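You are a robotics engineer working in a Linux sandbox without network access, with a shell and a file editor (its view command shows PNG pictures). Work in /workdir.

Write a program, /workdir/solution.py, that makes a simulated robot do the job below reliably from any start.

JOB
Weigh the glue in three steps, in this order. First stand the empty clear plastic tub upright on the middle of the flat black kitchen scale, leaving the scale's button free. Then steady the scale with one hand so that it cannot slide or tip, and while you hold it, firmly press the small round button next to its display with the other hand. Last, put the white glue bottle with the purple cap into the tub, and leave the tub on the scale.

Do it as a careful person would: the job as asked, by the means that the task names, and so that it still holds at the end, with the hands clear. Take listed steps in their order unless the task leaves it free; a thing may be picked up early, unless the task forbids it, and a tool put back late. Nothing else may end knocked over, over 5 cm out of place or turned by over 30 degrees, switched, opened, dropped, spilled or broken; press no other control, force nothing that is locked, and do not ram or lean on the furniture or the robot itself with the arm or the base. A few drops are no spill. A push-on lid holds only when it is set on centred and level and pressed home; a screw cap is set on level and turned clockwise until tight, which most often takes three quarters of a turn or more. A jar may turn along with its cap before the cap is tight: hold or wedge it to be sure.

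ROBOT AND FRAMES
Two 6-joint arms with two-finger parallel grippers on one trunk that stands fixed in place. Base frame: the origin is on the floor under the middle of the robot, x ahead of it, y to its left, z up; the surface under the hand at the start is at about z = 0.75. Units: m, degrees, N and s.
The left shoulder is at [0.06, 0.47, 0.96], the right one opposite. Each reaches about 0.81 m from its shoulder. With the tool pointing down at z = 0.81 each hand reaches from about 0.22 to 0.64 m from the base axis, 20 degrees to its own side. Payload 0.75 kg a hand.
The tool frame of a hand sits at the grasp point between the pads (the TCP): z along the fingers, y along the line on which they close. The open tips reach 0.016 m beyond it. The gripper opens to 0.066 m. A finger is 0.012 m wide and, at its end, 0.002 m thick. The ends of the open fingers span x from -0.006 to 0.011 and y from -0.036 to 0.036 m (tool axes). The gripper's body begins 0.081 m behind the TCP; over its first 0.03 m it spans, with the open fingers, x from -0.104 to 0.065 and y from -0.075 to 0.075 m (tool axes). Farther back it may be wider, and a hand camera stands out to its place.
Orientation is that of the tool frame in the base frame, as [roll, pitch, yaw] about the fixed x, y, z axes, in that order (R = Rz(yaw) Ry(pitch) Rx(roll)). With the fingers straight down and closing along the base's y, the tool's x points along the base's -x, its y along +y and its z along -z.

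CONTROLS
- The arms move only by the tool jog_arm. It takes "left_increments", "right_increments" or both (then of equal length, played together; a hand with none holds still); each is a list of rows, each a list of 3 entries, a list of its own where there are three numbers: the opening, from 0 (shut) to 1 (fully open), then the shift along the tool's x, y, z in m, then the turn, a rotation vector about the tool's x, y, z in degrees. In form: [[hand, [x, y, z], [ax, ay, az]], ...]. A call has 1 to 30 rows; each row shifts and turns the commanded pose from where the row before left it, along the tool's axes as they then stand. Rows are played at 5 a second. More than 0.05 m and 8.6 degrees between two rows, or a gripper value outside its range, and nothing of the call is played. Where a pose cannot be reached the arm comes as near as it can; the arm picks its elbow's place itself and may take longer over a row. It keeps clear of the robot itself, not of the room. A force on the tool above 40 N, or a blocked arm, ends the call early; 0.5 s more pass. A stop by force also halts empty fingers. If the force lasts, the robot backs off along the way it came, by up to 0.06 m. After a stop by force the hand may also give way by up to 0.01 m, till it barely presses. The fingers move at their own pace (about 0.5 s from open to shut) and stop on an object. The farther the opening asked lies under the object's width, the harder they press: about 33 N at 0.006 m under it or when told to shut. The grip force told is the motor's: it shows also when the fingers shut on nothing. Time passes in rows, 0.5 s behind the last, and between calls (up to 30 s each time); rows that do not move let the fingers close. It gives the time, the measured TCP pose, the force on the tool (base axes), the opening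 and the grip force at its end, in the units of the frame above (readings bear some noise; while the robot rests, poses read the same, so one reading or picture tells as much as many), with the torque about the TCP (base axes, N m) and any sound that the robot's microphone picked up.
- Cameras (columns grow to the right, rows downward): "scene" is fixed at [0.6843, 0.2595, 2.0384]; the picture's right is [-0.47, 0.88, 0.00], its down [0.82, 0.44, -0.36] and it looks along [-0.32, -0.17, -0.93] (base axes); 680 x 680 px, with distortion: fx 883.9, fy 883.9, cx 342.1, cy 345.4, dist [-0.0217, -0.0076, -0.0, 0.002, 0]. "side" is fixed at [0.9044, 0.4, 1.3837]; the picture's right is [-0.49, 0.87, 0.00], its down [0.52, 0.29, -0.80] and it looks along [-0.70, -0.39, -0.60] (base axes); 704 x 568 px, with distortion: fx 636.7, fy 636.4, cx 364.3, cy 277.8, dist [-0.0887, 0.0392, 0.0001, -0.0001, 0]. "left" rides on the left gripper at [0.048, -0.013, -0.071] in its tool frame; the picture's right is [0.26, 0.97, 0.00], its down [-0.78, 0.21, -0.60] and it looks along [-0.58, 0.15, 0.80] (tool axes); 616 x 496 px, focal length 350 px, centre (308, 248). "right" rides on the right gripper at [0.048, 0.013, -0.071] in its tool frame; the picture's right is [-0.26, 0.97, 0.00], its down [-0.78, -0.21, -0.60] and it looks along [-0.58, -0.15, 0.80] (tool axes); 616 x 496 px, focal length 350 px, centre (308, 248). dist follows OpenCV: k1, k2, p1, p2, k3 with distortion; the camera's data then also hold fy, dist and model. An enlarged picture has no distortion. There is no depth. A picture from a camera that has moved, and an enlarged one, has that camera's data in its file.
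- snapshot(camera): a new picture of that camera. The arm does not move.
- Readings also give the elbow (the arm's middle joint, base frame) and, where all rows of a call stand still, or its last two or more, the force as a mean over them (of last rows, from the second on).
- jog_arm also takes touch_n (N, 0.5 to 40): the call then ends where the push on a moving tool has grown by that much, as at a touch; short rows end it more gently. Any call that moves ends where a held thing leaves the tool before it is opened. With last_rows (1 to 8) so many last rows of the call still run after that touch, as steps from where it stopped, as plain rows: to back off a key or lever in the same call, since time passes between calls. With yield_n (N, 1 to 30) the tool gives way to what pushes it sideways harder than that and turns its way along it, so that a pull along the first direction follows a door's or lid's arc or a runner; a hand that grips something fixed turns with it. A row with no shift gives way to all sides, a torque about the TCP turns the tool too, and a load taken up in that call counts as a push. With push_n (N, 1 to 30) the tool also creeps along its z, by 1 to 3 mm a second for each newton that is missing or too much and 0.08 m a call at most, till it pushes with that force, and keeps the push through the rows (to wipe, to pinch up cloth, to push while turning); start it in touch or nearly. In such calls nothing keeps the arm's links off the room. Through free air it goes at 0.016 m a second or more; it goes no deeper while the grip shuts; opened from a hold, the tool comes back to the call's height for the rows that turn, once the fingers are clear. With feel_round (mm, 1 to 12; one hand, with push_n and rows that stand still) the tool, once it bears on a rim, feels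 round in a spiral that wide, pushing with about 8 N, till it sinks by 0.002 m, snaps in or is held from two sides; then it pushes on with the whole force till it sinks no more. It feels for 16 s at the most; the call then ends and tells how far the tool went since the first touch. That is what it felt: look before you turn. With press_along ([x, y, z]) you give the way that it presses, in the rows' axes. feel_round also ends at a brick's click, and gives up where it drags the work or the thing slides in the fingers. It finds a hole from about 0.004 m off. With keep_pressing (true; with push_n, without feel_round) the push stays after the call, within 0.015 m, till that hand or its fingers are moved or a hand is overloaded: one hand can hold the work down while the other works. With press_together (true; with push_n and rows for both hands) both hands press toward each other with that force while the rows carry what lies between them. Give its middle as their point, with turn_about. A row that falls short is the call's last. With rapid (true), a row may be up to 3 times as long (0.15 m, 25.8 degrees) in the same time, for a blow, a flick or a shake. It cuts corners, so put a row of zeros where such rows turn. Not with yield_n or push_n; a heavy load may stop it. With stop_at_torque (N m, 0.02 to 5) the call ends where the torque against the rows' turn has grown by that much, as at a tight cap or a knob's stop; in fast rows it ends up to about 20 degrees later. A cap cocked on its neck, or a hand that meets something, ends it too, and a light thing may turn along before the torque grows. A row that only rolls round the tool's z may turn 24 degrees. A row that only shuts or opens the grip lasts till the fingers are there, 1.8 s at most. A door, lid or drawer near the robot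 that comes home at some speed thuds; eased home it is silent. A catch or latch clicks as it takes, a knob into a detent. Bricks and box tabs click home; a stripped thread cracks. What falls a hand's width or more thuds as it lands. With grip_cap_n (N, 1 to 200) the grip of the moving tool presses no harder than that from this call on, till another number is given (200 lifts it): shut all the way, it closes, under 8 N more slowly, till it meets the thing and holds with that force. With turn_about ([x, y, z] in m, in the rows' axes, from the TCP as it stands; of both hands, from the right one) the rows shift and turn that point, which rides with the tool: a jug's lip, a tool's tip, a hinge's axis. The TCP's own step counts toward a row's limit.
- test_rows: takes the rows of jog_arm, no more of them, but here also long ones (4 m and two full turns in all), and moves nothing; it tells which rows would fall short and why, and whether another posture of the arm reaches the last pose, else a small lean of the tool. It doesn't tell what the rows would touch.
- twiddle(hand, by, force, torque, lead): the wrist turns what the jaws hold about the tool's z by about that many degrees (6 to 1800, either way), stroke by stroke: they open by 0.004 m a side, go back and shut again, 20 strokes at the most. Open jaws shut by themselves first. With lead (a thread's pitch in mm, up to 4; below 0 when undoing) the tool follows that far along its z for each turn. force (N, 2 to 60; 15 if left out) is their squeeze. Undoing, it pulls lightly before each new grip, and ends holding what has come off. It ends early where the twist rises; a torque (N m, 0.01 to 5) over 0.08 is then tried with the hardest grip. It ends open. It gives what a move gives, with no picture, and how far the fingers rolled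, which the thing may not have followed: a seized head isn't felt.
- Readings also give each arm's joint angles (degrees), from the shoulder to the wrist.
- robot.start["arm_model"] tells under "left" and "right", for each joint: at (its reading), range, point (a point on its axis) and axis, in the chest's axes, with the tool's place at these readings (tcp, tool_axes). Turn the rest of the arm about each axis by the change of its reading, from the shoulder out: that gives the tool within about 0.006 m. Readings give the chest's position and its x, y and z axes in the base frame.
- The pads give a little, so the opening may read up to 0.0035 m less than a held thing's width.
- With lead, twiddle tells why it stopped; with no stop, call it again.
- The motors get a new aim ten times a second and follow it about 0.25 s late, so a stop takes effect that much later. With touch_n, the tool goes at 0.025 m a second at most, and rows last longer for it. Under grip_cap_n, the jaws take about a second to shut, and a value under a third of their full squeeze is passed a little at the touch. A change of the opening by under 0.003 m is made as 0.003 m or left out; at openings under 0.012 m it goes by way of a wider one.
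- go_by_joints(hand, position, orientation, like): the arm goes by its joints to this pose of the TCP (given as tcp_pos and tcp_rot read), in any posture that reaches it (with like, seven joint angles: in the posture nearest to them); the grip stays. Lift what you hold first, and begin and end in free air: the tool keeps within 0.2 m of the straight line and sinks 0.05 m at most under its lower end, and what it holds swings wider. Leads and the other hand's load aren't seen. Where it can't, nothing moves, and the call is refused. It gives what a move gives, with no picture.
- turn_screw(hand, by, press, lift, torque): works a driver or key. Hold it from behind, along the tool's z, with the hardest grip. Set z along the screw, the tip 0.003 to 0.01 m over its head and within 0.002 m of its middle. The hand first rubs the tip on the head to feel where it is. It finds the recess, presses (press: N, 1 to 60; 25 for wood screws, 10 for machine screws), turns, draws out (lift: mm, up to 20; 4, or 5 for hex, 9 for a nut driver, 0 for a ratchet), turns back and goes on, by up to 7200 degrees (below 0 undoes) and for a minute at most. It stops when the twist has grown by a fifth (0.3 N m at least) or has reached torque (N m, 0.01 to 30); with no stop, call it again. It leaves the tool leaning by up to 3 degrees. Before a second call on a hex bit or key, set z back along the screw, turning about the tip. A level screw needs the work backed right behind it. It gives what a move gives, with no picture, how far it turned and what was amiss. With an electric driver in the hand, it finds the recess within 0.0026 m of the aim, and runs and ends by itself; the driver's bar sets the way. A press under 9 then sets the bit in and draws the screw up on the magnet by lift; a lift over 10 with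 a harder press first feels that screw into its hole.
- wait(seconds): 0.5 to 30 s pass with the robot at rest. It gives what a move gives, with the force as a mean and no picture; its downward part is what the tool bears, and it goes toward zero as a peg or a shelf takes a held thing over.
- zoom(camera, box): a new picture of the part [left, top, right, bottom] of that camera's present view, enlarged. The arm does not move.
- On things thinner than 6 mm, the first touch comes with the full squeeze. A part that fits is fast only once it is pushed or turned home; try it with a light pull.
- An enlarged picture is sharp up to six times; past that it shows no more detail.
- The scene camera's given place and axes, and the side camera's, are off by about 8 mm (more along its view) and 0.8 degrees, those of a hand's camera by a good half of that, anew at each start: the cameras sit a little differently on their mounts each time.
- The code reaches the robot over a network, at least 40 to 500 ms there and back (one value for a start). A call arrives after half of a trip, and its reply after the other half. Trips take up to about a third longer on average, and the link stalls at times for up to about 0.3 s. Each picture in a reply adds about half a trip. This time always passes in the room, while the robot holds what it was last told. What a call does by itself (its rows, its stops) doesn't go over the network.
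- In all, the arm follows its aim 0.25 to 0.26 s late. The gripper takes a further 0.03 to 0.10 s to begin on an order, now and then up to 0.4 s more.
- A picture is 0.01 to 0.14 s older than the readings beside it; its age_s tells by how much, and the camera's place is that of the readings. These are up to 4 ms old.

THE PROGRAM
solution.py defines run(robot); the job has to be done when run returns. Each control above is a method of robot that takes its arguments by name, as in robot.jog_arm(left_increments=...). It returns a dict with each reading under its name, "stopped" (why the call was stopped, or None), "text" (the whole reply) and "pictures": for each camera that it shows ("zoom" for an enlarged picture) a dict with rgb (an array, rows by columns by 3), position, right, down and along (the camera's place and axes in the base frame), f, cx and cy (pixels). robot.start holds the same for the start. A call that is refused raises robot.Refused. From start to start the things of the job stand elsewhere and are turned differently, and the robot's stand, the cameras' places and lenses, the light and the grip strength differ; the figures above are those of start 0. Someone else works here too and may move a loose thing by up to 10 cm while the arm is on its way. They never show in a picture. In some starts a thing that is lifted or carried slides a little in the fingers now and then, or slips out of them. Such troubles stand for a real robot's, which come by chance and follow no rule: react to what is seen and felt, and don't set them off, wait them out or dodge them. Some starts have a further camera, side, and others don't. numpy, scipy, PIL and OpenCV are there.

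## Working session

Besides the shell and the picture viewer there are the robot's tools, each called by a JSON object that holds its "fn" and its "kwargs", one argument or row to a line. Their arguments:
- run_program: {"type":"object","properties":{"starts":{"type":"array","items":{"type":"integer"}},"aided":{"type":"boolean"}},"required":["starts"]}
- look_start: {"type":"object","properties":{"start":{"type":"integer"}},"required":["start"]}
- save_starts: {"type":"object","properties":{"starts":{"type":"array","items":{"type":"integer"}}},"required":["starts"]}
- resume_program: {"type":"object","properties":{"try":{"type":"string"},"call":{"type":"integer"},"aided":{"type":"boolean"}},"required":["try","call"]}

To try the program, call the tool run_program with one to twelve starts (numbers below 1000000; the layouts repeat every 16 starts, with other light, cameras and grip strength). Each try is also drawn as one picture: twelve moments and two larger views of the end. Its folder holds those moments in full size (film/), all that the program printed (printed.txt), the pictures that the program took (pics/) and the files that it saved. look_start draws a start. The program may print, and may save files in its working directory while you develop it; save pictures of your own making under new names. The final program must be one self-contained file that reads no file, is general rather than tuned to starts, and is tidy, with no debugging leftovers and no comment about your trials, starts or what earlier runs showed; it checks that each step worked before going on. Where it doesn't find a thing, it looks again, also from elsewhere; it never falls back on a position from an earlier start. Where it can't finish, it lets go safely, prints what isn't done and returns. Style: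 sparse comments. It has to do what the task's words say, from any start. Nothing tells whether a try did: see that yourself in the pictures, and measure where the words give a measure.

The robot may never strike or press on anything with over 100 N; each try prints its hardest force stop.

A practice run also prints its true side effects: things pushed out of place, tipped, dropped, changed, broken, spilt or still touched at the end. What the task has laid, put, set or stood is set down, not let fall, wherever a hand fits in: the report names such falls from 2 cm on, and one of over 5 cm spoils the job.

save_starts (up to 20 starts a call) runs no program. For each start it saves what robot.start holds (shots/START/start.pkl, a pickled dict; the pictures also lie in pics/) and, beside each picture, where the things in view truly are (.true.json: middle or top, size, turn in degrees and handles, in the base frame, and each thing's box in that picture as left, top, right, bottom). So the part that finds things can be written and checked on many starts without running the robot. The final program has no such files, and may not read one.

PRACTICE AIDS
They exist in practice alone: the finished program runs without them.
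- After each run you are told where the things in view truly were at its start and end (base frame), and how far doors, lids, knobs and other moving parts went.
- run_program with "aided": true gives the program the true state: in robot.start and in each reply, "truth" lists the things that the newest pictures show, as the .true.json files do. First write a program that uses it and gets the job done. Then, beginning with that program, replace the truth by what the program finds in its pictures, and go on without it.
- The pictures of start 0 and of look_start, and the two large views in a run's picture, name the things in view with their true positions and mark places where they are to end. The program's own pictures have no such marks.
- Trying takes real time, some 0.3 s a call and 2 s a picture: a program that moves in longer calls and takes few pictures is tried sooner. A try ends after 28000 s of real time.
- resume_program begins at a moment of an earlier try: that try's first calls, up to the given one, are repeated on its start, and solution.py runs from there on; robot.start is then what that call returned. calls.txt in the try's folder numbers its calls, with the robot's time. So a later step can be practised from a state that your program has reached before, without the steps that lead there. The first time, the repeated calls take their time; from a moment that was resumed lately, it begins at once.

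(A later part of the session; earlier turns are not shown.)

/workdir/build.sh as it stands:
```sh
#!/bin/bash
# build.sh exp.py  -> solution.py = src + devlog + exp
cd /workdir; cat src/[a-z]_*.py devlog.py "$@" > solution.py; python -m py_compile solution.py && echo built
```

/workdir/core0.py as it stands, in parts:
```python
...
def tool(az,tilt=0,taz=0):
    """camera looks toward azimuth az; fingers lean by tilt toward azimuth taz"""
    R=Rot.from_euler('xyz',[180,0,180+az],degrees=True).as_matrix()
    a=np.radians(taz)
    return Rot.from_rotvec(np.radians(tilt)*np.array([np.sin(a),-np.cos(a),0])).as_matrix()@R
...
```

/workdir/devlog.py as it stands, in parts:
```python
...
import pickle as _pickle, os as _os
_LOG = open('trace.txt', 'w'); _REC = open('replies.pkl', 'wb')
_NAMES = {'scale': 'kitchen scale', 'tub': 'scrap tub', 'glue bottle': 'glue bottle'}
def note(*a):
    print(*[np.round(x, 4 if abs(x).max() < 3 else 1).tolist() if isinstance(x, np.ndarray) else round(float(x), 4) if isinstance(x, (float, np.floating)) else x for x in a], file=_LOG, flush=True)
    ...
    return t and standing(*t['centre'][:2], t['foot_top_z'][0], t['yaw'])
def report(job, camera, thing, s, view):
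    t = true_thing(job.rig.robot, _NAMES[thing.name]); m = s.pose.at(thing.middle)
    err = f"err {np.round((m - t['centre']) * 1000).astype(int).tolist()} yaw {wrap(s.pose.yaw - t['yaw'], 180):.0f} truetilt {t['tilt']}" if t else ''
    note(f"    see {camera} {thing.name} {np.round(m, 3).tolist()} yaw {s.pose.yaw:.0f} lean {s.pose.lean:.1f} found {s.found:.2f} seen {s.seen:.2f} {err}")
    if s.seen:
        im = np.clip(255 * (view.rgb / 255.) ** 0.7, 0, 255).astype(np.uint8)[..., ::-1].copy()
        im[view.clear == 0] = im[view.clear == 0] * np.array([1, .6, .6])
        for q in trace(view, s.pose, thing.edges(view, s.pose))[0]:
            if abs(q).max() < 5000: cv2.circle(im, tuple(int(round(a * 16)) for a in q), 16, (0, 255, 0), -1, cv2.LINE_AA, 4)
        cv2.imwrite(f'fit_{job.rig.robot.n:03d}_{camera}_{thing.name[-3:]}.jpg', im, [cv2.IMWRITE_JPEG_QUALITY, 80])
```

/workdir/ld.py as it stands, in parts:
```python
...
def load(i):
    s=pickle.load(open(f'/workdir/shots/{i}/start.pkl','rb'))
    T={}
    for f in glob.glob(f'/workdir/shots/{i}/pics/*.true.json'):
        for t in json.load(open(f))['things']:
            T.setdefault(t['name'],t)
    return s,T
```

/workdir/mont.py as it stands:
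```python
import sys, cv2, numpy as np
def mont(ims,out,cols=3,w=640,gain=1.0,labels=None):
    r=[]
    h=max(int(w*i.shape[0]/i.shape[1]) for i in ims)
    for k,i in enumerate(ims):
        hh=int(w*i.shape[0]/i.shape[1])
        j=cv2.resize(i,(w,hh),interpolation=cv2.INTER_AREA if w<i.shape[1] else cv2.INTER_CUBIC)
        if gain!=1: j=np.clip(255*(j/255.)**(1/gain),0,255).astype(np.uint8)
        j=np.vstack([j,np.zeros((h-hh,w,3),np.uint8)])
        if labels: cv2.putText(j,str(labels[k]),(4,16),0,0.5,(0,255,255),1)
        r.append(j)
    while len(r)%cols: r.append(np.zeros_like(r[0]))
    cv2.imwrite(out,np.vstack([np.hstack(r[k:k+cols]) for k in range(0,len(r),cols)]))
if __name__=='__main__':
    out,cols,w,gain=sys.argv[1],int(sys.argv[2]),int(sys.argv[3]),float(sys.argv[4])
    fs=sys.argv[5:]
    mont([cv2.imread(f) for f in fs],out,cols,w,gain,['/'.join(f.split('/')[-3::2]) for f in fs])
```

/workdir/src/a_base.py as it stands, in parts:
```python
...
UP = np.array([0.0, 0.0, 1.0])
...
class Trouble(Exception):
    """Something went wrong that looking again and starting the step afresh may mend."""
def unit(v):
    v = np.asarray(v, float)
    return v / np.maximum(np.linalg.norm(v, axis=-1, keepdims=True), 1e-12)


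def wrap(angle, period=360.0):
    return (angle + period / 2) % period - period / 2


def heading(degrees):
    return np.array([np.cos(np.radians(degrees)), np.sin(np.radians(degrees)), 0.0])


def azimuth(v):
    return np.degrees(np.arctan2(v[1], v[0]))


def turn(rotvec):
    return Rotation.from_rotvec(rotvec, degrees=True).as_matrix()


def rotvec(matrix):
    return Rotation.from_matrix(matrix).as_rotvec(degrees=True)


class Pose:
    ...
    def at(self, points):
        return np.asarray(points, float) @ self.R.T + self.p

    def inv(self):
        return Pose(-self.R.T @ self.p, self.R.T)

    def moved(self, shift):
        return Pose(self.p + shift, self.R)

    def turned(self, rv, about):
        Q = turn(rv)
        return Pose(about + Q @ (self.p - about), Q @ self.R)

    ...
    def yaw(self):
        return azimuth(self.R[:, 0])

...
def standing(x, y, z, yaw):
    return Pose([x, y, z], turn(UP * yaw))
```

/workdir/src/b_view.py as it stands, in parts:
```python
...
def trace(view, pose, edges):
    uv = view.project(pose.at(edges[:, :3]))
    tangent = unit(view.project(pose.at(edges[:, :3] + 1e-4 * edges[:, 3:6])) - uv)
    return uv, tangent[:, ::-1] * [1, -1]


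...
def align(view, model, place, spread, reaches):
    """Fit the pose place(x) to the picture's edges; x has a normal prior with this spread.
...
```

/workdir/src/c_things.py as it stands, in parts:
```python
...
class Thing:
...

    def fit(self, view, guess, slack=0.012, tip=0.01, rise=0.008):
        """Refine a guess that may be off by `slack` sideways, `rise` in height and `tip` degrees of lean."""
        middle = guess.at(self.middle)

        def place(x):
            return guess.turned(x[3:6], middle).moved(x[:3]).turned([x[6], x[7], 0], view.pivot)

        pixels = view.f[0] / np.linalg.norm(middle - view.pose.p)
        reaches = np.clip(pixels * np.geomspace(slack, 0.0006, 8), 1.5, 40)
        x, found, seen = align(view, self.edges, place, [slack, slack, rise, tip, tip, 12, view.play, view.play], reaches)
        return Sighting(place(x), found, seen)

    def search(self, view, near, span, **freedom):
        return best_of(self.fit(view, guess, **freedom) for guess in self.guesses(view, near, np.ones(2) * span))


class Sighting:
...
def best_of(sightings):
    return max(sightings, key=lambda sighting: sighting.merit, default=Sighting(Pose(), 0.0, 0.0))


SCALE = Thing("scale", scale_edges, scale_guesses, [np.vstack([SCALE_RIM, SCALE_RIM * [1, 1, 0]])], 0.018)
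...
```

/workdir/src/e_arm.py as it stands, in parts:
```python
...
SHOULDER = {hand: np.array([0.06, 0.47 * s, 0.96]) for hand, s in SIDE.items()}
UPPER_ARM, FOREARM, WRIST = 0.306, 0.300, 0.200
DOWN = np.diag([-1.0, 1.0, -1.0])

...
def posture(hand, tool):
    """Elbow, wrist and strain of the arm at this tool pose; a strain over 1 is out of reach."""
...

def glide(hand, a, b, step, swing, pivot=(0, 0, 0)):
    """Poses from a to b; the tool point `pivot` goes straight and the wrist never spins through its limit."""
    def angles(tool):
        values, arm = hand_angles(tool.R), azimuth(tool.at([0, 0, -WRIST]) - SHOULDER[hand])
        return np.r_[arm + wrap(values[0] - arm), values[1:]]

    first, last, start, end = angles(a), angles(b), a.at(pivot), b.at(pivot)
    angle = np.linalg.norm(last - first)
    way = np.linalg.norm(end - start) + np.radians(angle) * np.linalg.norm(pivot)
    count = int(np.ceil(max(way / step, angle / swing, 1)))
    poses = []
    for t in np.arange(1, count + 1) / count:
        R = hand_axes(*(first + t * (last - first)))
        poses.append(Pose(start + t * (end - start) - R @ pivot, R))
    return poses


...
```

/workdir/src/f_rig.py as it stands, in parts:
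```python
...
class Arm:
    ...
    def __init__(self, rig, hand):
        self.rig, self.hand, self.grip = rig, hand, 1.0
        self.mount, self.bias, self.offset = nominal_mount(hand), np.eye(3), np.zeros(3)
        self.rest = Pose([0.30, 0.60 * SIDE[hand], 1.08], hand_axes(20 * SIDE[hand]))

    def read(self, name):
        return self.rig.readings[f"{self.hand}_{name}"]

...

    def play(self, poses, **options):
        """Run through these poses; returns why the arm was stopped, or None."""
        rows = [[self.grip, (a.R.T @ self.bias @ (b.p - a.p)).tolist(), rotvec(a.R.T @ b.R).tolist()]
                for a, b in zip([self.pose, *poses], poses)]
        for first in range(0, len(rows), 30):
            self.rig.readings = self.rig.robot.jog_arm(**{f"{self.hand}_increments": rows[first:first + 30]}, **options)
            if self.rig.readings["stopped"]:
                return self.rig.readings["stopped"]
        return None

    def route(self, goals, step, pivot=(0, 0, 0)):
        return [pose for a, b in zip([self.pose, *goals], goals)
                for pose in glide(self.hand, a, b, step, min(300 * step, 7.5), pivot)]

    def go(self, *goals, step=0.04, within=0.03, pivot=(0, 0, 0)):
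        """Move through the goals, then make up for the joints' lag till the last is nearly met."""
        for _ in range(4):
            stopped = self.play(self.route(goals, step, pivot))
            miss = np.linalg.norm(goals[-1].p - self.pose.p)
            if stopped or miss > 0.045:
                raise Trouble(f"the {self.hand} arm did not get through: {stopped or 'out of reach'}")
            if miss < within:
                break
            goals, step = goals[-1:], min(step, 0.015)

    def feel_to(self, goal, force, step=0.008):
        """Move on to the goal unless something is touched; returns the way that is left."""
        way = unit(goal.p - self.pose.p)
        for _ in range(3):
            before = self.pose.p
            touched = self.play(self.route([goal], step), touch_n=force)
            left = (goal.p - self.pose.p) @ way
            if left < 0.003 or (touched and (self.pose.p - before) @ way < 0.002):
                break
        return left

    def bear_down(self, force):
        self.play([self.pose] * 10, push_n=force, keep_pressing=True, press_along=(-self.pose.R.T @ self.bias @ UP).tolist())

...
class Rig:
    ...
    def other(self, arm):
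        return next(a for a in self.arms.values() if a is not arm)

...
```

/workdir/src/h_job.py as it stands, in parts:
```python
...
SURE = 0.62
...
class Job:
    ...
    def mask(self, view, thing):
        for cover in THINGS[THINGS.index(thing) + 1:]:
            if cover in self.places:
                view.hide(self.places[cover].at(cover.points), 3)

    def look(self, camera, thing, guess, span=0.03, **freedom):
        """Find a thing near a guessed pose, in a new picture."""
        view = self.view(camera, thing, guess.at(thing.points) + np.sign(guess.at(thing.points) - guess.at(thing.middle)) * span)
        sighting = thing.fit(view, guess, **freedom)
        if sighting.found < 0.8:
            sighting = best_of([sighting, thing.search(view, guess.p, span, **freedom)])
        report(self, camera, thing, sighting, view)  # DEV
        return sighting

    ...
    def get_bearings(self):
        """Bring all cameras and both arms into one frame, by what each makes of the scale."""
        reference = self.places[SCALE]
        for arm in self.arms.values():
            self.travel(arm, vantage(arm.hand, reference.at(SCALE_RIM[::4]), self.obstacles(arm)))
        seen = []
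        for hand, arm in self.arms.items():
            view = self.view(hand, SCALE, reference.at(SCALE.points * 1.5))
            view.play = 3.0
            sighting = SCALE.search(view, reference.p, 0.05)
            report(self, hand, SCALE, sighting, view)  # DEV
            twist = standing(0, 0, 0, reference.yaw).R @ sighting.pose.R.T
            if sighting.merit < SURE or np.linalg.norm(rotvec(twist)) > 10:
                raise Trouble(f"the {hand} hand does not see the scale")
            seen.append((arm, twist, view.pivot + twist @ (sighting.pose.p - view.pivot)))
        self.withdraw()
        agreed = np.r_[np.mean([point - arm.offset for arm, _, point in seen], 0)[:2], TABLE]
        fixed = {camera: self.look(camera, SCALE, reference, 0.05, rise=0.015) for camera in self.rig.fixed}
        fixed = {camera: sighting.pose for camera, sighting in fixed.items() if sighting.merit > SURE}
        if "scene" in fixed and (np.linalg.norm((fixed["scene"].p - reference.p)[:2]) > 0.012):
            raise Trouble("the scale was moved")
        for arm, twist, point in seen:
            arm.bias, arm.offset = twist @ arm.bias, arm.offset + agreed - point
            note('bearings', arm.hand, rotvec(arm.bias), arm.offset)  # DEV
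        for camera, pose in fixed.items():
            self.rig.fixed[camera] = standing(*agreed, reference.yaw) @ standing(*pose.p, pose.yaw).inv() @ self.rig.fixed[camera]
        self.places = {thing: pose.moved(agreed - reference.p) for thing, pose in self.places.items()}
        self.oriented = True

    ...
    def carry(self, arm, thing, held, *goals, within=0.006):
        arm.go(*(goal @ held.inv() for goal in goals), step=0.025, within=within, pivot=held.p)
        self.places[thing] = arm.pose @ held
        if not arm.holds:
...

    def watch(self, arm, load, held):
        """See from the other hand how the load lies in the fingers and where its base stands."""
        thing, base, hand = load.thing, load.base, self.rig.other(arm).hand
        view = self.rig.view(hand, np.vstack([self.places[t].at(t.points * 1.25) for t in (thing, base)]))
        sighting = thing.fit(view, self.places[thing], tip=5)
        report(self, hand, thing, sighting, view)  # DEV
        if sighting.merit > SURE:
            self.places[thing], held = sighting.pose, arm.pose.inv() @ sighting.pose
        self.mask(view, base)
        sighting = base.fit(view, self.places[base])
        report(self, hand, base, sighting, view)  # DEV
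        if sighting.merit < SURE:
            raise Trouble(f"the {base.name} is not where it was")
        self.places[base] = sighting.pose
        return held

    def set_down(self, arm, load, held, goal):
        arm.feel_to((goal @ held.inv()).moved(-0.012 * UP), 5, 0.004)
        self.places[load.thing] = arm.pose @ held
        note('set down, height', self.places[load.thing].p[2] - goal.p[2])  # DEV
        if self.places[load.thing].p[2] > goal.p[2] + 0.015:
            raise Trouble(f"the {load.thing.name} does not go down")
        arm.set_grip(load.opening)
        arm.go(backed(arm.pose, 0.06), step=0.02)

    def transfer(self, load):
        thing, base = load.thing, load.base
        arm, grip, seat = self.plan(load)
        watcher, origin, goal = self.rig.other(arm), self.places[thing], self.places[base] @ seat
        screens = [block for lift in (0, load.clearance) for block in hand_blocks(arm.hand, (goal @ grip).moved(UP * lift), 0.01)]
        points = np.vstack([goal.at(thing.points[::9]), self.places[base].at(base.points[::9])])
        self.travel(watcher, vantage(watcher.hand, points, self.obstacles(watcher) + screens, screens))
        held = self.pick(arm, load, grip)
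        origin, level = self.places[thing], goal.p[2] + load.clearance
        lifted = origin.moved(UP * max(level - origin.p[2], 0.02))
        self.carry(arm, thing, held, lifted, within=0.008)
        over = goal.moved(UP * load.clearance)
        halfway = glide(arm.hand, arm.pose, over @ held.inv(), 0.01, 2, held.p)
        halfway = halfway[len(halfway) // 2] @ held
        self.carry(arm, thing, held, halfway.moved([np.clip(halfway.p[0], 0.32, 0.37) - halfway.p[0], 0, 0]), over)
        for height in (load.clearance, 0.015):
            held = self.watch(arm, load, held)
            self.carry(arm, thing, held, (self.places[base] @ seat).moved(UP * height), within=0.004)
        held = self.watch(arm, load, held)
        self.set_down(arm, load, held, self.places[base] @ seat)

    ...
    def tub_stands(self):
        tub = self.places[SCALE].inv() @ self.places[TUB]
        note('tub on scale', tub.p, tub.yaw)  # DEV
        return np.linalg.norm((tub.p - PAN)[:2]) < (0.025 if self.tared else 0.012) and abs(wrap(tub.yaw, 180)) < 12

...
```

View /workdir/m0.png

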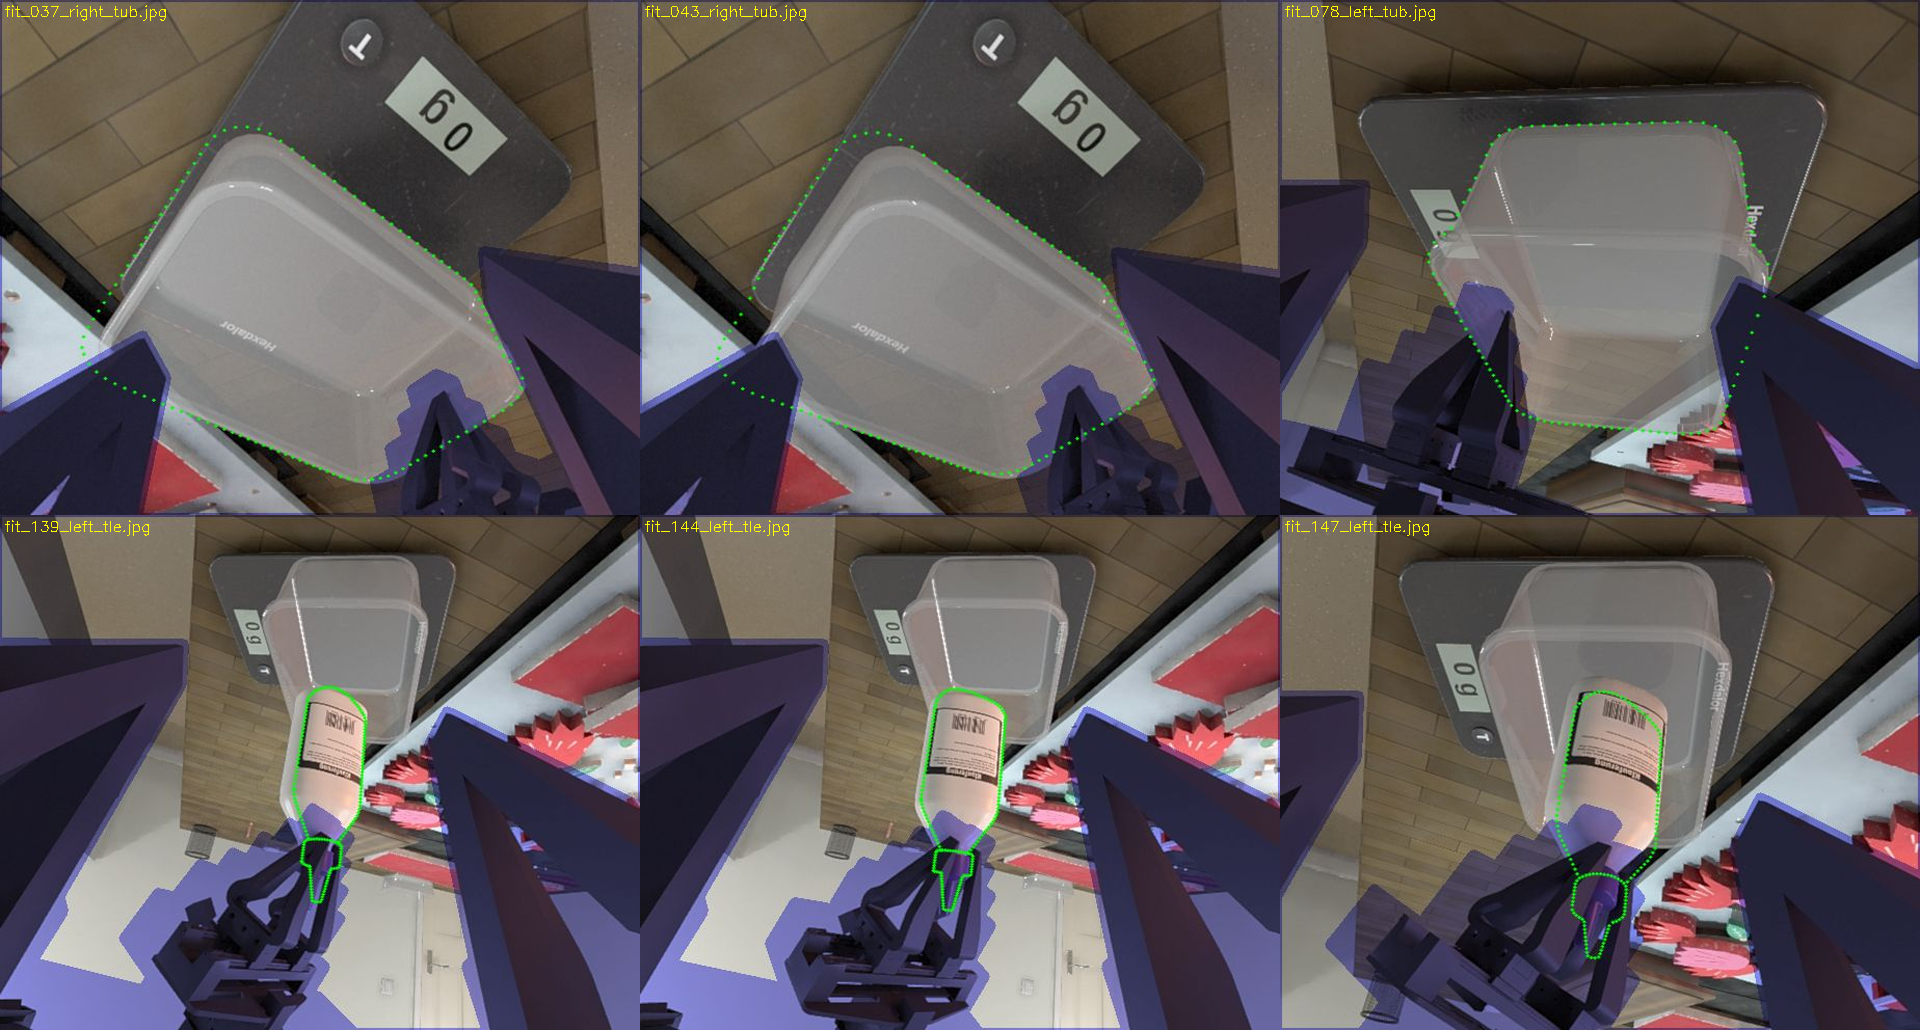

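```bash
cd /workdir && python - <<'EOF'
s=open('src/e_arm.py').read()
s=s.replace('''def glide(hand''','''def main_joints(hand, tool):
    """The arm's azimuth, the upper arm's elevation and the elbow's angle."""
    elbow, wrist, _ = posture(hand, tool)
    swing = azimuth(wrist - SHOULDER[hand])
    upper, fore = (azimuth([v @ heading(swing), v[2]]) for v in (elbow - SHOULDER[hand], wrist - elbow))
    return np.array([swing, upper, fore - upper])


def led(hand, tool, lead):
    """The tool pose with the three main joints turned on by these angles."""
    elbow, wrist, _ = posture(hand, tool)
    hinge = unit(np.cross(wrist - SHOULDER[hand], UP))
    return tool.turned(hinge * lead[2], elbow).turned(hinge * lead[1], SHOULDER[hand]).turned(UP * lead[0], SHOULDER[hand])


def glide(hand''')
s=s.replace('''DOWN = np.diag''','''DEAD_BAND = np.array([0.2, 1.1, 0.35])
DOWN = np.diag''')
open('src/e_arm.py','w').write(s)

s=open('src/f_rig.py').read()
a=s.index('    def play(self'); b=s.index('    def route(')
s=s[:a]+'''    def play(self, poses, **options):
        """Run through these poses; returns why the arm was stopped, or None.

        Friction holds each joint back, so the commands lead in the way that it is to turn."""
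        joints = [main_joints(self.hand, pose) for pose in (self.pose, *poses)]
        lead, rows = self.lead, []
        last = led(self.hand, self.pose, lead)
        for pose, change in zip(poses, wrap(np.diff(joints, axis=0))):
            lead = np.clip(lead + 8 * change, -DEAD_BAND, DEAD_BAND)
            aim = led(self.hand, pose, lead)
            shift, spin = aim.p - last.p, rotvec(last.R.T @ aim.R)
            count = int(max(np.linalg.norm(shift) / 0.049, np.linalg.norm(spin) / 8.5)) + 1
            for k in range(count):
                axes = self.bias.T @ last.R @ turn(spin * k / count)
                rows.append([self.grip, (axes.T @ shift / count).tolist(), (spin / count).tolist()])
            last = aim
        for first in range(0, len(rows), 30):
            self.rig.readings = self.rig.robot.jog_arm(**{f"{self.hand}_increments": rows[first:first + 30]}, **options)
            if self.rig.readings["stopped"]:
                return self.rig.readings["stopped"]
        self.lead = np.clip(lead + wrap(joints[-1] - main_joints(self.hand, self.pose)), -DEAD_BAND, DEAD_BAND)
        note('        miss', self.pose.p - poses[-1].p, 'lead', self.lead)  # DEV
        return None

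'''+s[b:]
s=s.replace("self.rig, self.hand, self.grip = rig, hand, 1.0","self.rig, self.hand, self.grip, self.lead = rig, hand, 1.0, np.zeros(3)")
a=s.index('    def feel_to('); b=s.index('    def bear_down(')
s=s[:a]+'''    def feel_to(self, goal, force, step=0.008):
        """Move on to the goal unless something is touched; returns the way that is left."""
        way = unit(goal.p - self.pose.p)
        self.play([self.pose.moved(0.004 * way)])
        for _ in range(3):
            before = self.pose.p
            touched = self.play(self.route([goal], step), touch_n=force)
            left = (goal.p - self.pose.p) @ way
            if left < 0.003 or (touched and (self.pose.p - before) @ way < 0.002):
                break
        return left

'''+s[b:]
open('src/f_rig.py','w').write(s)

s=open('src/c_things.py').read()
a=s.index('    def fit(self'); b=s.index('    def search(')
s=s[:a]+'''    def fit(self, view, guess, slack=0.012, tip=0.01, rise=0.008, spin=12.0):
        """Refine a guess that may be off by `slack` sideways, `rise` in height, `tip` in lean and `spin` in yaw."""
        middle = guess.at(self.middle)

        def place(x):
            return guess.turned(x[3:6], middle).moved(x[:3]).turned([x[6], x[7], 0], view.pivot)

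        pixels = view.f[0] / np.linalg.norm(middle - view.pose.p)
        reaches = np.clip(pixels * np.geomspace(slack, 0.0006, 8), 1.5, 40)
        x, found, seen = align(view, self.edges, place, [slack, slack, rise, tip, tip, spin, view.play, view.play], reaches)
        return Sighting(place(x), found, seen)

    def match(self, view, guess, **freedom):
        """Like fit, but it starts again round about when the outline has caught on other edges."""
        best = self.fit(view, guess, **freedom)
        for angle in range(0, 360, 45):
            if best.found < 0.88:
                best = best_of([best, self.fit(view, guess.moved(0.012 * heading(angle)), 0.006, **freedom)])
        return best

'''+s[b:]
open('src/c_things.py','w').write(s)

s=open('src/h_job.py').read()
s=s.replace('''        sighting = thing.fit(view, guess, **freedom)
        if sighting.found < 0.8:
            sighting = best_of([sighting, thing.search(view, guess.p, span, **freedom)])
        report(self, camera, thing, sighting, view)  # DEV''','''        sighting = thing.match(view, guess, **freedom)
        if sighting.found < 0.8:
            sighting = best_of([sighting, thing.search(view, guess.p, span, **freedom)])
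        report(self, camera, thing, sighting, view, guess, freedom)  # DEV''')
s=s.replace("report(self, hand, SCALE, sighting, view)  # DEV","report(self, hand, SCALE, sighting, view, reference, {})  # DEV")
a=s.index('    def watch(self'); b=s.index('    def set_down(')
s=s[:a]+'''    def watch(self, arm, load, held):
        """See from the other hand where the base stands, and how the load hangs over it."""
        thing, base, hand = load.thing, load.base, self.rig.other(arm).hand
        view = self.rig.view(hand, np.vstack([self.places[t].at(t.points * 1.25) for t in (thing, base)]))
        clear = view.clear.copy()
        self.mask(view, base)
        sighting = base.match(view, standing(*self.places[base].p, self.places[base].yaw))
        report(self, hand, base, sighting, view, self.places[base], {})  # DEV
        if sighting.merit < SURE:
            raise Trouble(f"the {base.name} is not where it was")
        level = rotvec(standing(0, 0, 0, sighting.pose.yaw).R @ sighting.pose.R.T)
        self.places[base] = sighting.pose.turned(level, view.pivot)
        view.pose, view.clear, view.play = view.pose.turned(level, view.pivot), clear, 0.01
        sighting = thing.match(view, self.places[thing], tip=4, spin=4)
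        report(self, hand, thing, sighting, view, self.places[thing], dict(tip=4, spin=4))  # DEV
        if sighting.merit > SURE:
            self.places[thing], held = sighting.pose, arm.pose.inv() @ sighting.pose
        return held

'''+s[b:]
s=s.replace("(0.025 if self.tared else 0.012)","(0.025 if self.tared else 0.015)")
s=s.replace('''        self.carry(arm, thing, held, lifted, within=0.008)
''','''        self.carry(arm, thing, held, lifted, within=0.008)
        self.look(arm.hand, thing, self.places[thing], tip=4)  # DEV
''')
open('src/h_job.py','w').write(s)

s=open('devlog.py').read()
s=s.replace("def report(job, camera, thing, s, view):","def report(job, camera, thing, s, view, guess, freedom):")
s=s.replace("    if s.seen:\n",'''    _pickle.dump(dict(n=job.rig.robot.n, pic=job.rig.robot.pics, camera=camera, thing=thing.name, guess=(guess.p, guess.R), got=(s.pose.p, s.pose.R, s.found, s.seen), freedom=freedom, truth=job.rig.robot.truth,
        view=dict(pose=(view.pose.p, view.pose.R), f=view.f, centre=view.centre, dist=view.dist, pivot=view.pivot, play=view.play, clear=cv2.imencode('.png', view.clear.astype(np.uint8))[1])), _VIEWS); _VIEWS.flush()
    if s.seen:
''')
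s=s.replace("_REC = open('replies.pkl', 'wb')","_REC = open('replies.pkl', 'wb'); _VIEWS = open('views.pkl', 'wb')")
open('devlog.py','w').write(s)
EOF
./build.sh
```

```text
built
```

{"fn": "run_program", "kwargs": {
  "starts": [2,3,4,5,6,7],
  "aided": true
}}

```text
start 2: the program ran to its end; ended at 624 s after 291 calls; force stops 0; side effects: none; picture: runs/010_start2/film.png
truly, at the start (base frame, m): scrap tub middle [0.347, 0.333, 0.785], turned 33.0 degrees; kitchen scale pan top [0.371, 0.01, 0.768], turned -72.0 degrees; kitchen scale middle [0.354, 0.004, 0.759], turned -72.0 degrees; kitchen scale tare button middle [0.29, -0.075, 0.769], slid to -0.0 (shut 0.0, open 0.002); glue bottle middle [0.498, -0.24, 0.837], turned -115.0 degrees; foam offcut middle [0.629, 0.251, 0.819], turned 96.0 degrees; foam offcut middle [0.628, 0.133, 0.789], turned 3.0 degrees; foam offcut middle [0.654, 0.229, 0.81], turned 144.0 degrees; foam offcut middle [0.672, 0.129, 0.823], turned 94.0 degrees
truly, at the end (base frame, m): scrap tub middle [0.374, 0.012, 0.803], turned -70.0 degrees; kitchen scale pan top [0.373, 0.008, 0.768], turned -70.0 degrees; kitchen scale middle [0.356, 0.002, 0.759], turned -70.0 degrees; kitchen scale tare button middle [0.295, -0.079, 0.769], slid to -0.0 (shut 0.0, open 0.002); glue bottle middle [0.498, -0.24, 0.837], turned -115.0 degrees; pot of red poster paint middle [0.3, 0.71, 0.771], turned 90.0 degrees; pot of green poster paint middle [0.3, 0.8, 0.771], turned 90.0 degrees; unpainted foam flower head middle [0.469, 0.711, 0.759], turned 104.0 degrees; flat paint brush middle [0.375, 0.79, 0.755], turned 92.0 degrees; unpainted foam flower head middle [0.469, 0.81, 0.759], turned 74.0 degrees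; tumbler middle [0.31, 0.91, 0.796], turned 90.0 degrees; pencil middle [0.45, -0.84, 0.754], turned 96.0 degrees; foam stem middle [0.546, 0.791, 0.755], turned 90.0 degrees; wooden box lid middle [0.65, -0.526, 0.819], turned to -0.0 degrees (shut 0.0, open 100.0)
truly, parts that move: kitchen scale tare button slides from 0 (shut) to 2 (open) mm: -0 at the start, -0 to -0 on the way, -0 at the end; wooden box lid turns from 0 (shut) to 100 (open) degrees: -0 at the start, -0 to -0 on the way, -0 at the end
Starting the step again: the scale is not where it was.
Starting the step again: the scale is not where it was.
Starting the step again: the scale is not where it was.
Starting the step again: the scale is not where it was.
Starting the step again: the scale is not where it was.
Starting the step again: the scale is not where it was.
Starting the step again: the scale is not where it was.
Starting the step again: the scale is not where it was.
Starting the step again: the scale is not where it was.
Starting the step again: the scale is not where it was.
Not done.

start 3: the program ran to its end; ended at 237 s after 166 calls; force stops 0; side effects: none; picture: runs/010_start3/film.png
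truly, at the start (base frame, m): scrap tub middle [0.432, 0.276, 0.785], turned 50.0 degrees; kitchen scale pan top [0.416, -0.01, 0.768], turned -114.0 degrees; kitchen scale middle [0.4, -0.003, 0.759], turned -114.0 degrees; kitchen scale tare button middle [0.299, -0.019, 0.769], slid to -0.0 (shut 0.0, open 0.002); glue bottle middle [0.443, -0.348, 0.837], turned -144.0 degrees; foam offcut middle [0.679, 0.251, 0.819], turned 96.0 degrees; foam offcut middle [0.678, 0.133, 0.789], turned 2.0 degrees
truly, at the end (base frame, m): scrap tub middle [0.417, -0.009, 0.803], turned 66.0 degrees; kitchen scale pan top [0.416, -0.01, 0.768], turned -114.0 degrees; kitchen scale middle [0.4, -0.003, 0.759], turned -114.0 degrees; kitchen scale tare button middle [0.299, -0.019, 0.769], slid to -0.0 (shut 0.0, open 0.002); glue bottle middle [0.443, -0.348, 0.837], turned -144.0 degrees; pencil middle [0.5, -0.84, 0.754], turned 96.0 degrees
truly, parts that move: kitchen scale tare button slides from 0 (shut) to 2 (open) mm: -0 at the start, -0 to -0 on the way, -0 at the end
Starting the step again: the scale is not where it was.
Starting the step again: the scale is not where it was.
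Starting the step again: the scale is not where it was.
Starting the step again: the scale is not where it was.
Starting the step again: the scale is not where it was.
Starting the step again: the scale is not where it was.
Starting the step again: the scale is not where it was.
Starting the step again: the scale is not where it was.
Starting the step again: the scale is not where it was.
Starting the step again: the scale is not where it was.
Not done.

start 4: the program ran to its end; ended at 180 s after 124 calls; force stops 0; side effects: none; picture: runs/010_start4/film.png
truly, at the start (base frame, m): scrap tub middle [0.415, 0.27, 0.785], turned -68.0 degrees; kitchen scale pan top [0.495, 0.052, 0.768], turned -89.0 degrees; kitchen scale middle [0.477, 0.052, 0.759], turned -89.0 degrees; kitchen scale tare button middle [0.392, -0.004, 0.769], slid to -0.0 (shut 0.0, open 0.002); glue bottle middle [0.531, -0.203, 0.837], turned -136.0 degrees; foam offcut middle [0.678, 0.083, 0.789], turned 3.0 degrees
truly, at the end (base frame, m): scrap tub middle [0.499, 0.053, 0.803], turned -89.0 degrees; kitchen scale pan top [0.495, 0.052, 0.768], turned -89.0 degrees; kitchen scale middle [0.477, 0.052, 0.759], turned -89.0 degrees; kitchen scale tare button middle [0.392, -0.004, 0.769], slid to -0.0 (shut 0.0, open 0.002); glue bottle middle [0.494, 0.054, 0.859], turned -69.0 degrees; pot of red poster paint middle [0.35, 0.66, 0.771], turned 90.0 degrees; flat paint brush middle [0.425, 0.74, 0.755], turned 92.0 degrees
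truly, parts that move: kitchen scale tare button slides from 0 (shut) to 2 (open) mm: -0 at the start, -0 to 2 on the way, -0 at the end
Done.

start 5: the program ran to its end; ended at 250 s after 136 calls; force stops 0; side effects: none; picture: runs/010_start5/film.png
truly, at the start (base frame, m): scrap tub middle [0.313, 0.2, 0.785], turned 164.0 degrees; kitchen scale pan top [0.418, 0.0, 0.768], turned -90.0 degrees; kitchen scale middle [0.4, 0.0, 0.759], turned -90.0 degrees; kitchen scale tare button middle [0.314, -0.055, 0.769], slid to -0.0 (shut 0.0, open 0.002); glue bottle middle [0.331, -0.2, 0.837], turned -85.0 degrees; foam flower middle [0.759, -0.145, 0.791], turned 90.0 degrees; foam flower middle [0.756, -0.067, 0.791], turned 90.0 degrees; foam tulip middle [0.771, -0.095, 0.807], turned 90.0 degrees; foam offcut middle [0.628, 0.133, 0.789], turned 3.0 degrees; foam offcut middle [0.672, 0.129, 0.823], turned 94.0 degrees; foam flower middle [0.761, -0.223, 0.791], turned 90.0 degrees; foam offcut middle [0.681, 0.122, 0.806], turned 67.0 degrees; foam flower middle [0.785, -0.016, 0.791], turned 90.0 degrees
truly, at the end (base frame, m): scrap tub middle [0.313, 0.2, 0.785], turned 164.0 degrees; kitchen scale pan top [0.418, 0.0, 0.768], turned -90.0 degrees; kitchen scale middle [0.4, 0.0, 0.759], turned -90.0 degrees; kitchen scale tare button middle [0.314, -0.055, 0.769], slid to -0.0 (shut 0.0, open 0.002); glue bottle middle [0.331, -0.2, 0.837], turned -85.0 degrees; pencil middle [0.45, -0.84, 0.754], turned 96.0 degrees; wooden box lid middle [0.65, -0.526, 0.819], turned to -0.0 degrees (shut 0.0, open 100.0)
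truly, parts that move: kitchen scale tare button slides from 0 (shut) to 2 (open) mm: -0 at the start, -0 to -0 on the way, -0 at the end; wooden box lid turns from 0 (shut) to 100 (open) degrees: -0 at the start, -0 to -0 on the way, -0 at the end
Starting the step again: the left hand does not see the scale.
Starting the step again: the left hand does not see the scale.
Starting the step again: the left hand does not see the scale.
Starting the step again: the left hand does not see the scale.
Starting the step again: the left hand does not see the scale.
Starting the step again: the left hand does not see the scale.
Starting the step again: the left hand does not see the scale.
Starting the step again: the left hand does not see the scale.
Starting the step again: the left hand does not see the scale.
Starting the step again: the left hand does not see the scale.
Starting the step again: the left hand does not see the scale.
Starting the step again: the left hand does not see the scale.
Not done.

start 6: the program ran to its end; ended at 263 s after 196 calls; force stops 0; side effects: none; picture: runs/010_start6/film.png
truly, at the start (base frame, m): scrap tub middle [0.378, 0.343, 0.785], turned 110.0 degrees; kitchen scale pan top [0.412, 0.016, 0.768], turned -89.0 degrees; kitchen scale middle [0.394, 0.016, 0.759], turned -89.0 degrees; kitchen scale tare button middle [0.309, -0.041, 0.769], slid to -0.0 (shut 0.0, open 0.002); glue bottle middle [0.468, -0.146, 0.837], turned 28.0 degrees; foam offcut middle [0.629, 0.301, 0.819], turned 96.0 degrees; foam flower middle [0.759, -0.096, 0.791], turned 90.0 degrees; foam offcut middle [0.628, 0.183, 0.789], turned 2.0 degrees; foam flower middle [0.756, -0.017, 0.791], turned 90.0 degrees; foam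 offcut middle [0.654, 0.278, 0.81], turned 144.0 degrees; foam tulip middle [0.771, -0.045, 0.807], turned 90.0 degrees; foam offcut middle [0.672, 0.178, 0.823], turned 94.0 degrees; foam flower middle [0.761, -0.174, 0.791], turned 90.0 degrees; foam offcut middle [0.642, 0.367, 0.786], turned 65.0 degrees; foam offcut middle [0.681, 0.172, 0.806], turned 67.0 degrees
truly, at the end (base frame, m): scrap tub middle [0.378, 0.343, 0.785], turned 110.0 degrees; kitchen scale pan top [0.412, 0.016, 0.768], turned -89.0 degrees; kitchen scale middle [0.394, 0.016, 0.759], turned -89.0 degrees; kitchen scale tare button middle [0.309, -0.041, 0.769], slid to -0.0 (shut 0.0, open 0.002); glue bottle middle [0.468, -0.146, 0.837], turned 28.0 degrees; pencil middle [0.45, -0.79, 0.754], turned 96.0 degrees; pen pot middle [0.32, -0.91, 0.799], turned 90.0 degrees; wooden box lid middle [0.65, -0.476, 0.819], turned to -0.0 degrees (shut 0.0, open 100.0)
truly, parts that move: kitchen scale tare button slides from 0 (shut) to 2 (open) mm: -0 at the start, -0 to -0 on the way, -0 at the end; wooden box lid turns from 0 (shut) to 100 (open) degrees: -0 at the start, -0 to -0 on the way, -0 at the end
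Starting the step again: the scale was moved.
Starting the step again: the scale was moved.
Starting the step again: the scale was moved.
Starting the step again: the scale was moved.
Starting the step again: the scale was moved.
Starting the step again: the scale was moved.
Starting the step again: the scale was moved.
Starting the step again: the scale was moved.
Starting the step again: the scale was moved.
Starting the step again: the scale was moved.
Starting the step again: the scale was moved.
Starting the step again: the scale was moved.
Not done.

start 7: the program ran to its end; ended at 456 s after 302 calls; force stops 0; side effects: none; picture: runs/010_start7/film.png
truly, at the start (base frame, m): scrap tub middle [0.384, 0.287, 0.785], turned -2.0 degrees; kitchen scale pan top [0.408, 0.068, 0.768], turned -103.0 degrees; kitchen scale middle [0.39, 0.072, 0.759], turned -103.0 degrees; kitchen scale tare button middle [0.294, 0.038, 0.769], slid to -0.0 (shut 0.0, open 0.002); glue bottle middle [0.351, -0.273, 0.837], turned 123.0 degrees; foam offcut middle [0.679, 0.301, 0.819], turned 96.0 degrees; foam offcut middle [0.678, 0.183, 0.789], turned 2.0 degrees; foam offcut middle [0.704, 0.278, 0.81], turned 144.0 degrees; foam offcut middle [0.722, 0.178, 0.823], turned 94.0 degrees; foam flower middle [0.809, -0.096, 0.791], turned 90.0 degrees; foam flower middle [0.806, -0.017, 0.791], turned 90.0 degrees
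truly, at the end (base frame, m): scrap tub middle [0.405, 0.074, 0.803], turned -105.0 degrees; kitchen scale pan top [0.406, 0.07, 0.768], turned -105.0 degrees; kitchen scale middle [0.389, 0.075, 0.759], turned -105.0 degrees; kitchen scale tare button middle [0.291, 0.045, 0.769], slid to -0.0 (shut 0.0, open 0.002); glue bottle middle [0.351, -0.273, 0.837], turned 123.0 degrees; pot of red poster paint middle [0.35, 0.76, 0.771], turned 90.0 degrees; pot of green poster paint middle [0.35, 0.85, 0.771], turned 90.0 degrees; unpainted foam flower head middle [0.52, 0.761, 0.759], turned 104.0 degrees; pencil middle [0.5, -0.79, 0.754], turned 96.0 degrees; pen pot middle [0.37, -0.91, 0.799], turned 90.0 degrees; flat paint brush middle [0.425, 0.84, 0.755], turned 92.0 degrees
truly, parts that move: kitchen scale tare button slides from 0 (shut) to 2 (open) mm: -0 at the start, -0 to -0 on the way, -0 at the end
Starting the step again: the scale is not where it was.
Starting the step again: the scale is not where it was.
Starting the step again: the scale is not where it was.
Starting the step again: the scale is not where it was.
Starting the step again: the scale is not where it was.
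Starting the step again: the scale is not where it was.
Starting the step again: the scale is not where it was.
Starting the step again: the scale is not where it was.
Starting the step again: the scale is not where it was.
Starting the step again: the scale is not where it was.
Not done.
```

```bash
cd /workdir; for k in 2 3 5 6 7; do echo == $k; grep -v '^  #\|  miss' runs/010_start$k/trace.txt | grep -m1 -B4 TROUBLE | cut -c1-140; done; python - <<'EOF'
import re,glob,cv2
from mont import mont
fs=[]
for k in (2,3,5,6,7):
    L=open(f'runs/010_start{k}/trace.txt').read().split('\n'); i=[j for j,l in enumerate(L) if 'TROUBLE' in l][0]
    n=[int(re.match(r'  #(\d+)',l).group(1)) for l in L[:i] if re.match(r'  #\d+ pic',l)][-1]
    if k==6: fs+=[sorted(glob.glob(f'runs/010_start{k}/fit_*scene_ale.jpg'))[j] for j in (0,1)]
    else: fs+=glob.glob(f'runs/010_start{k}/fit_{n:03d}_*ale.jpg')
mont([cv2.imread(f) for f in fs],'m0.png',3,620,labels=fs)
EOF
```

```text
== 2
    see left scale [0.351, 0.014, 0.762] yaw -71 lean 1.3 found 0.90 seen 0.57 err [-3, 10, 3] yaw 1 truetilt 0
    see left scale [0.352, 0.013, 0.763] yaw -71 lean 1.9 found 0.98 seen 0.39 err [-2, 9, 4] yaw 1 truetilt 0
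bear left [0.004, -0.0113, 0.0008]
    see right scale [0.375, -0.009, 0.757] yaw -74 lean 2.4 found 0.93 seen 0.59 err [21, -13, -2] yaw -2 truetilt 0
TROUBLE the scale is not where it was
== 3
    see scene glue bottle [0.446, -0.353, 0.843] yaw 35 lean 0.0 found 0.79 seen 1.00 err [3, -5, 6] yaw -1 truetilt 0
tub on scale [-0.0043, 0.0186, 0.0259] -179.5444
press plan 2.1875
    see left scale [0.385, -0.01, 0.753] yaw -116 lean 1.1 found 0.88 seen 0.70 err [-15, -7, -6] yaw -2 truetilt 0
TROUBLE the scale is not where it was
== 5
    see scene scale [0.4, 0.011, 0.746] yaw -90 lean 0.0 found 0.90 seen 1.00 err [0, 11, -13] yaw -0 truetilt 0
    see scene tub [0.308, 0.213, 0.786] yaw 164 lean 0.0 found 0.96 seen 1.00 err [-5, 13, 1] yaw 0 truetilt 0
    see scene glue bottle [0.322, -0.183, 0.846] yaw 95 lean 0.0 found 0.83 seen 1.00 err [-9, 17, 9] yaw 0 truetilt 0
    see left scale [0.374, 0.009, 0.731] yaw -98 lean 6.0 found 0.94 seen 0.84 err [-26, 9, -28] yaw -8 truetilt 0
TROUBLE the left hand does not see the scale
== 6
    see left scale [0.397, 0.017, 0.761] yaw -88 lean 1.6 found 0.91 seen 0.88 err [3, 1, 2] yaw 1 truetilt 0
    see right scale [0.391, 0.004, 0.752] yaw -88 lean 2.8 found 0.88 seen 0.91 err [-3, -12, -7] yaw 1 truetilt 0
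    see scene scale [0.382, 0.025, 0.734] yaw -89 lean 0.0 found 0.75 seen 1.00 err [-12, 9, -25] yaw 0 truetilt 0
    see side scale [0.374, 0.015, 0.763] yaw -88 lean 0.0 found 0.91 seen 1.00 err [-20, -1, 4] yaw 1 truetilt 0
TROUBLE the scale was moved
== 7
    see left scale [0.395, 0.086, 0.75] yaw -102 lean 2.7 found 0.93 seen 0.68 err [5, 14, -9] yaw 1 truetilt 0
    see left scale [0.394, 0.086, 0.75] yaw -102 lean 3.2 found 0.91 seen 0.67 err [4, 14, -9] yaw 1 truetilt 0
bear left [0.0018, -0.0034, -0.0007]
    see right scale [0.382, 0.07, 0.757] yaw -102 lean 2.4 found 0.90 seen 0.61 err [-8, -2, -2] yaw 1 truetilt 0
TROUBLE the scale is not where it was
```

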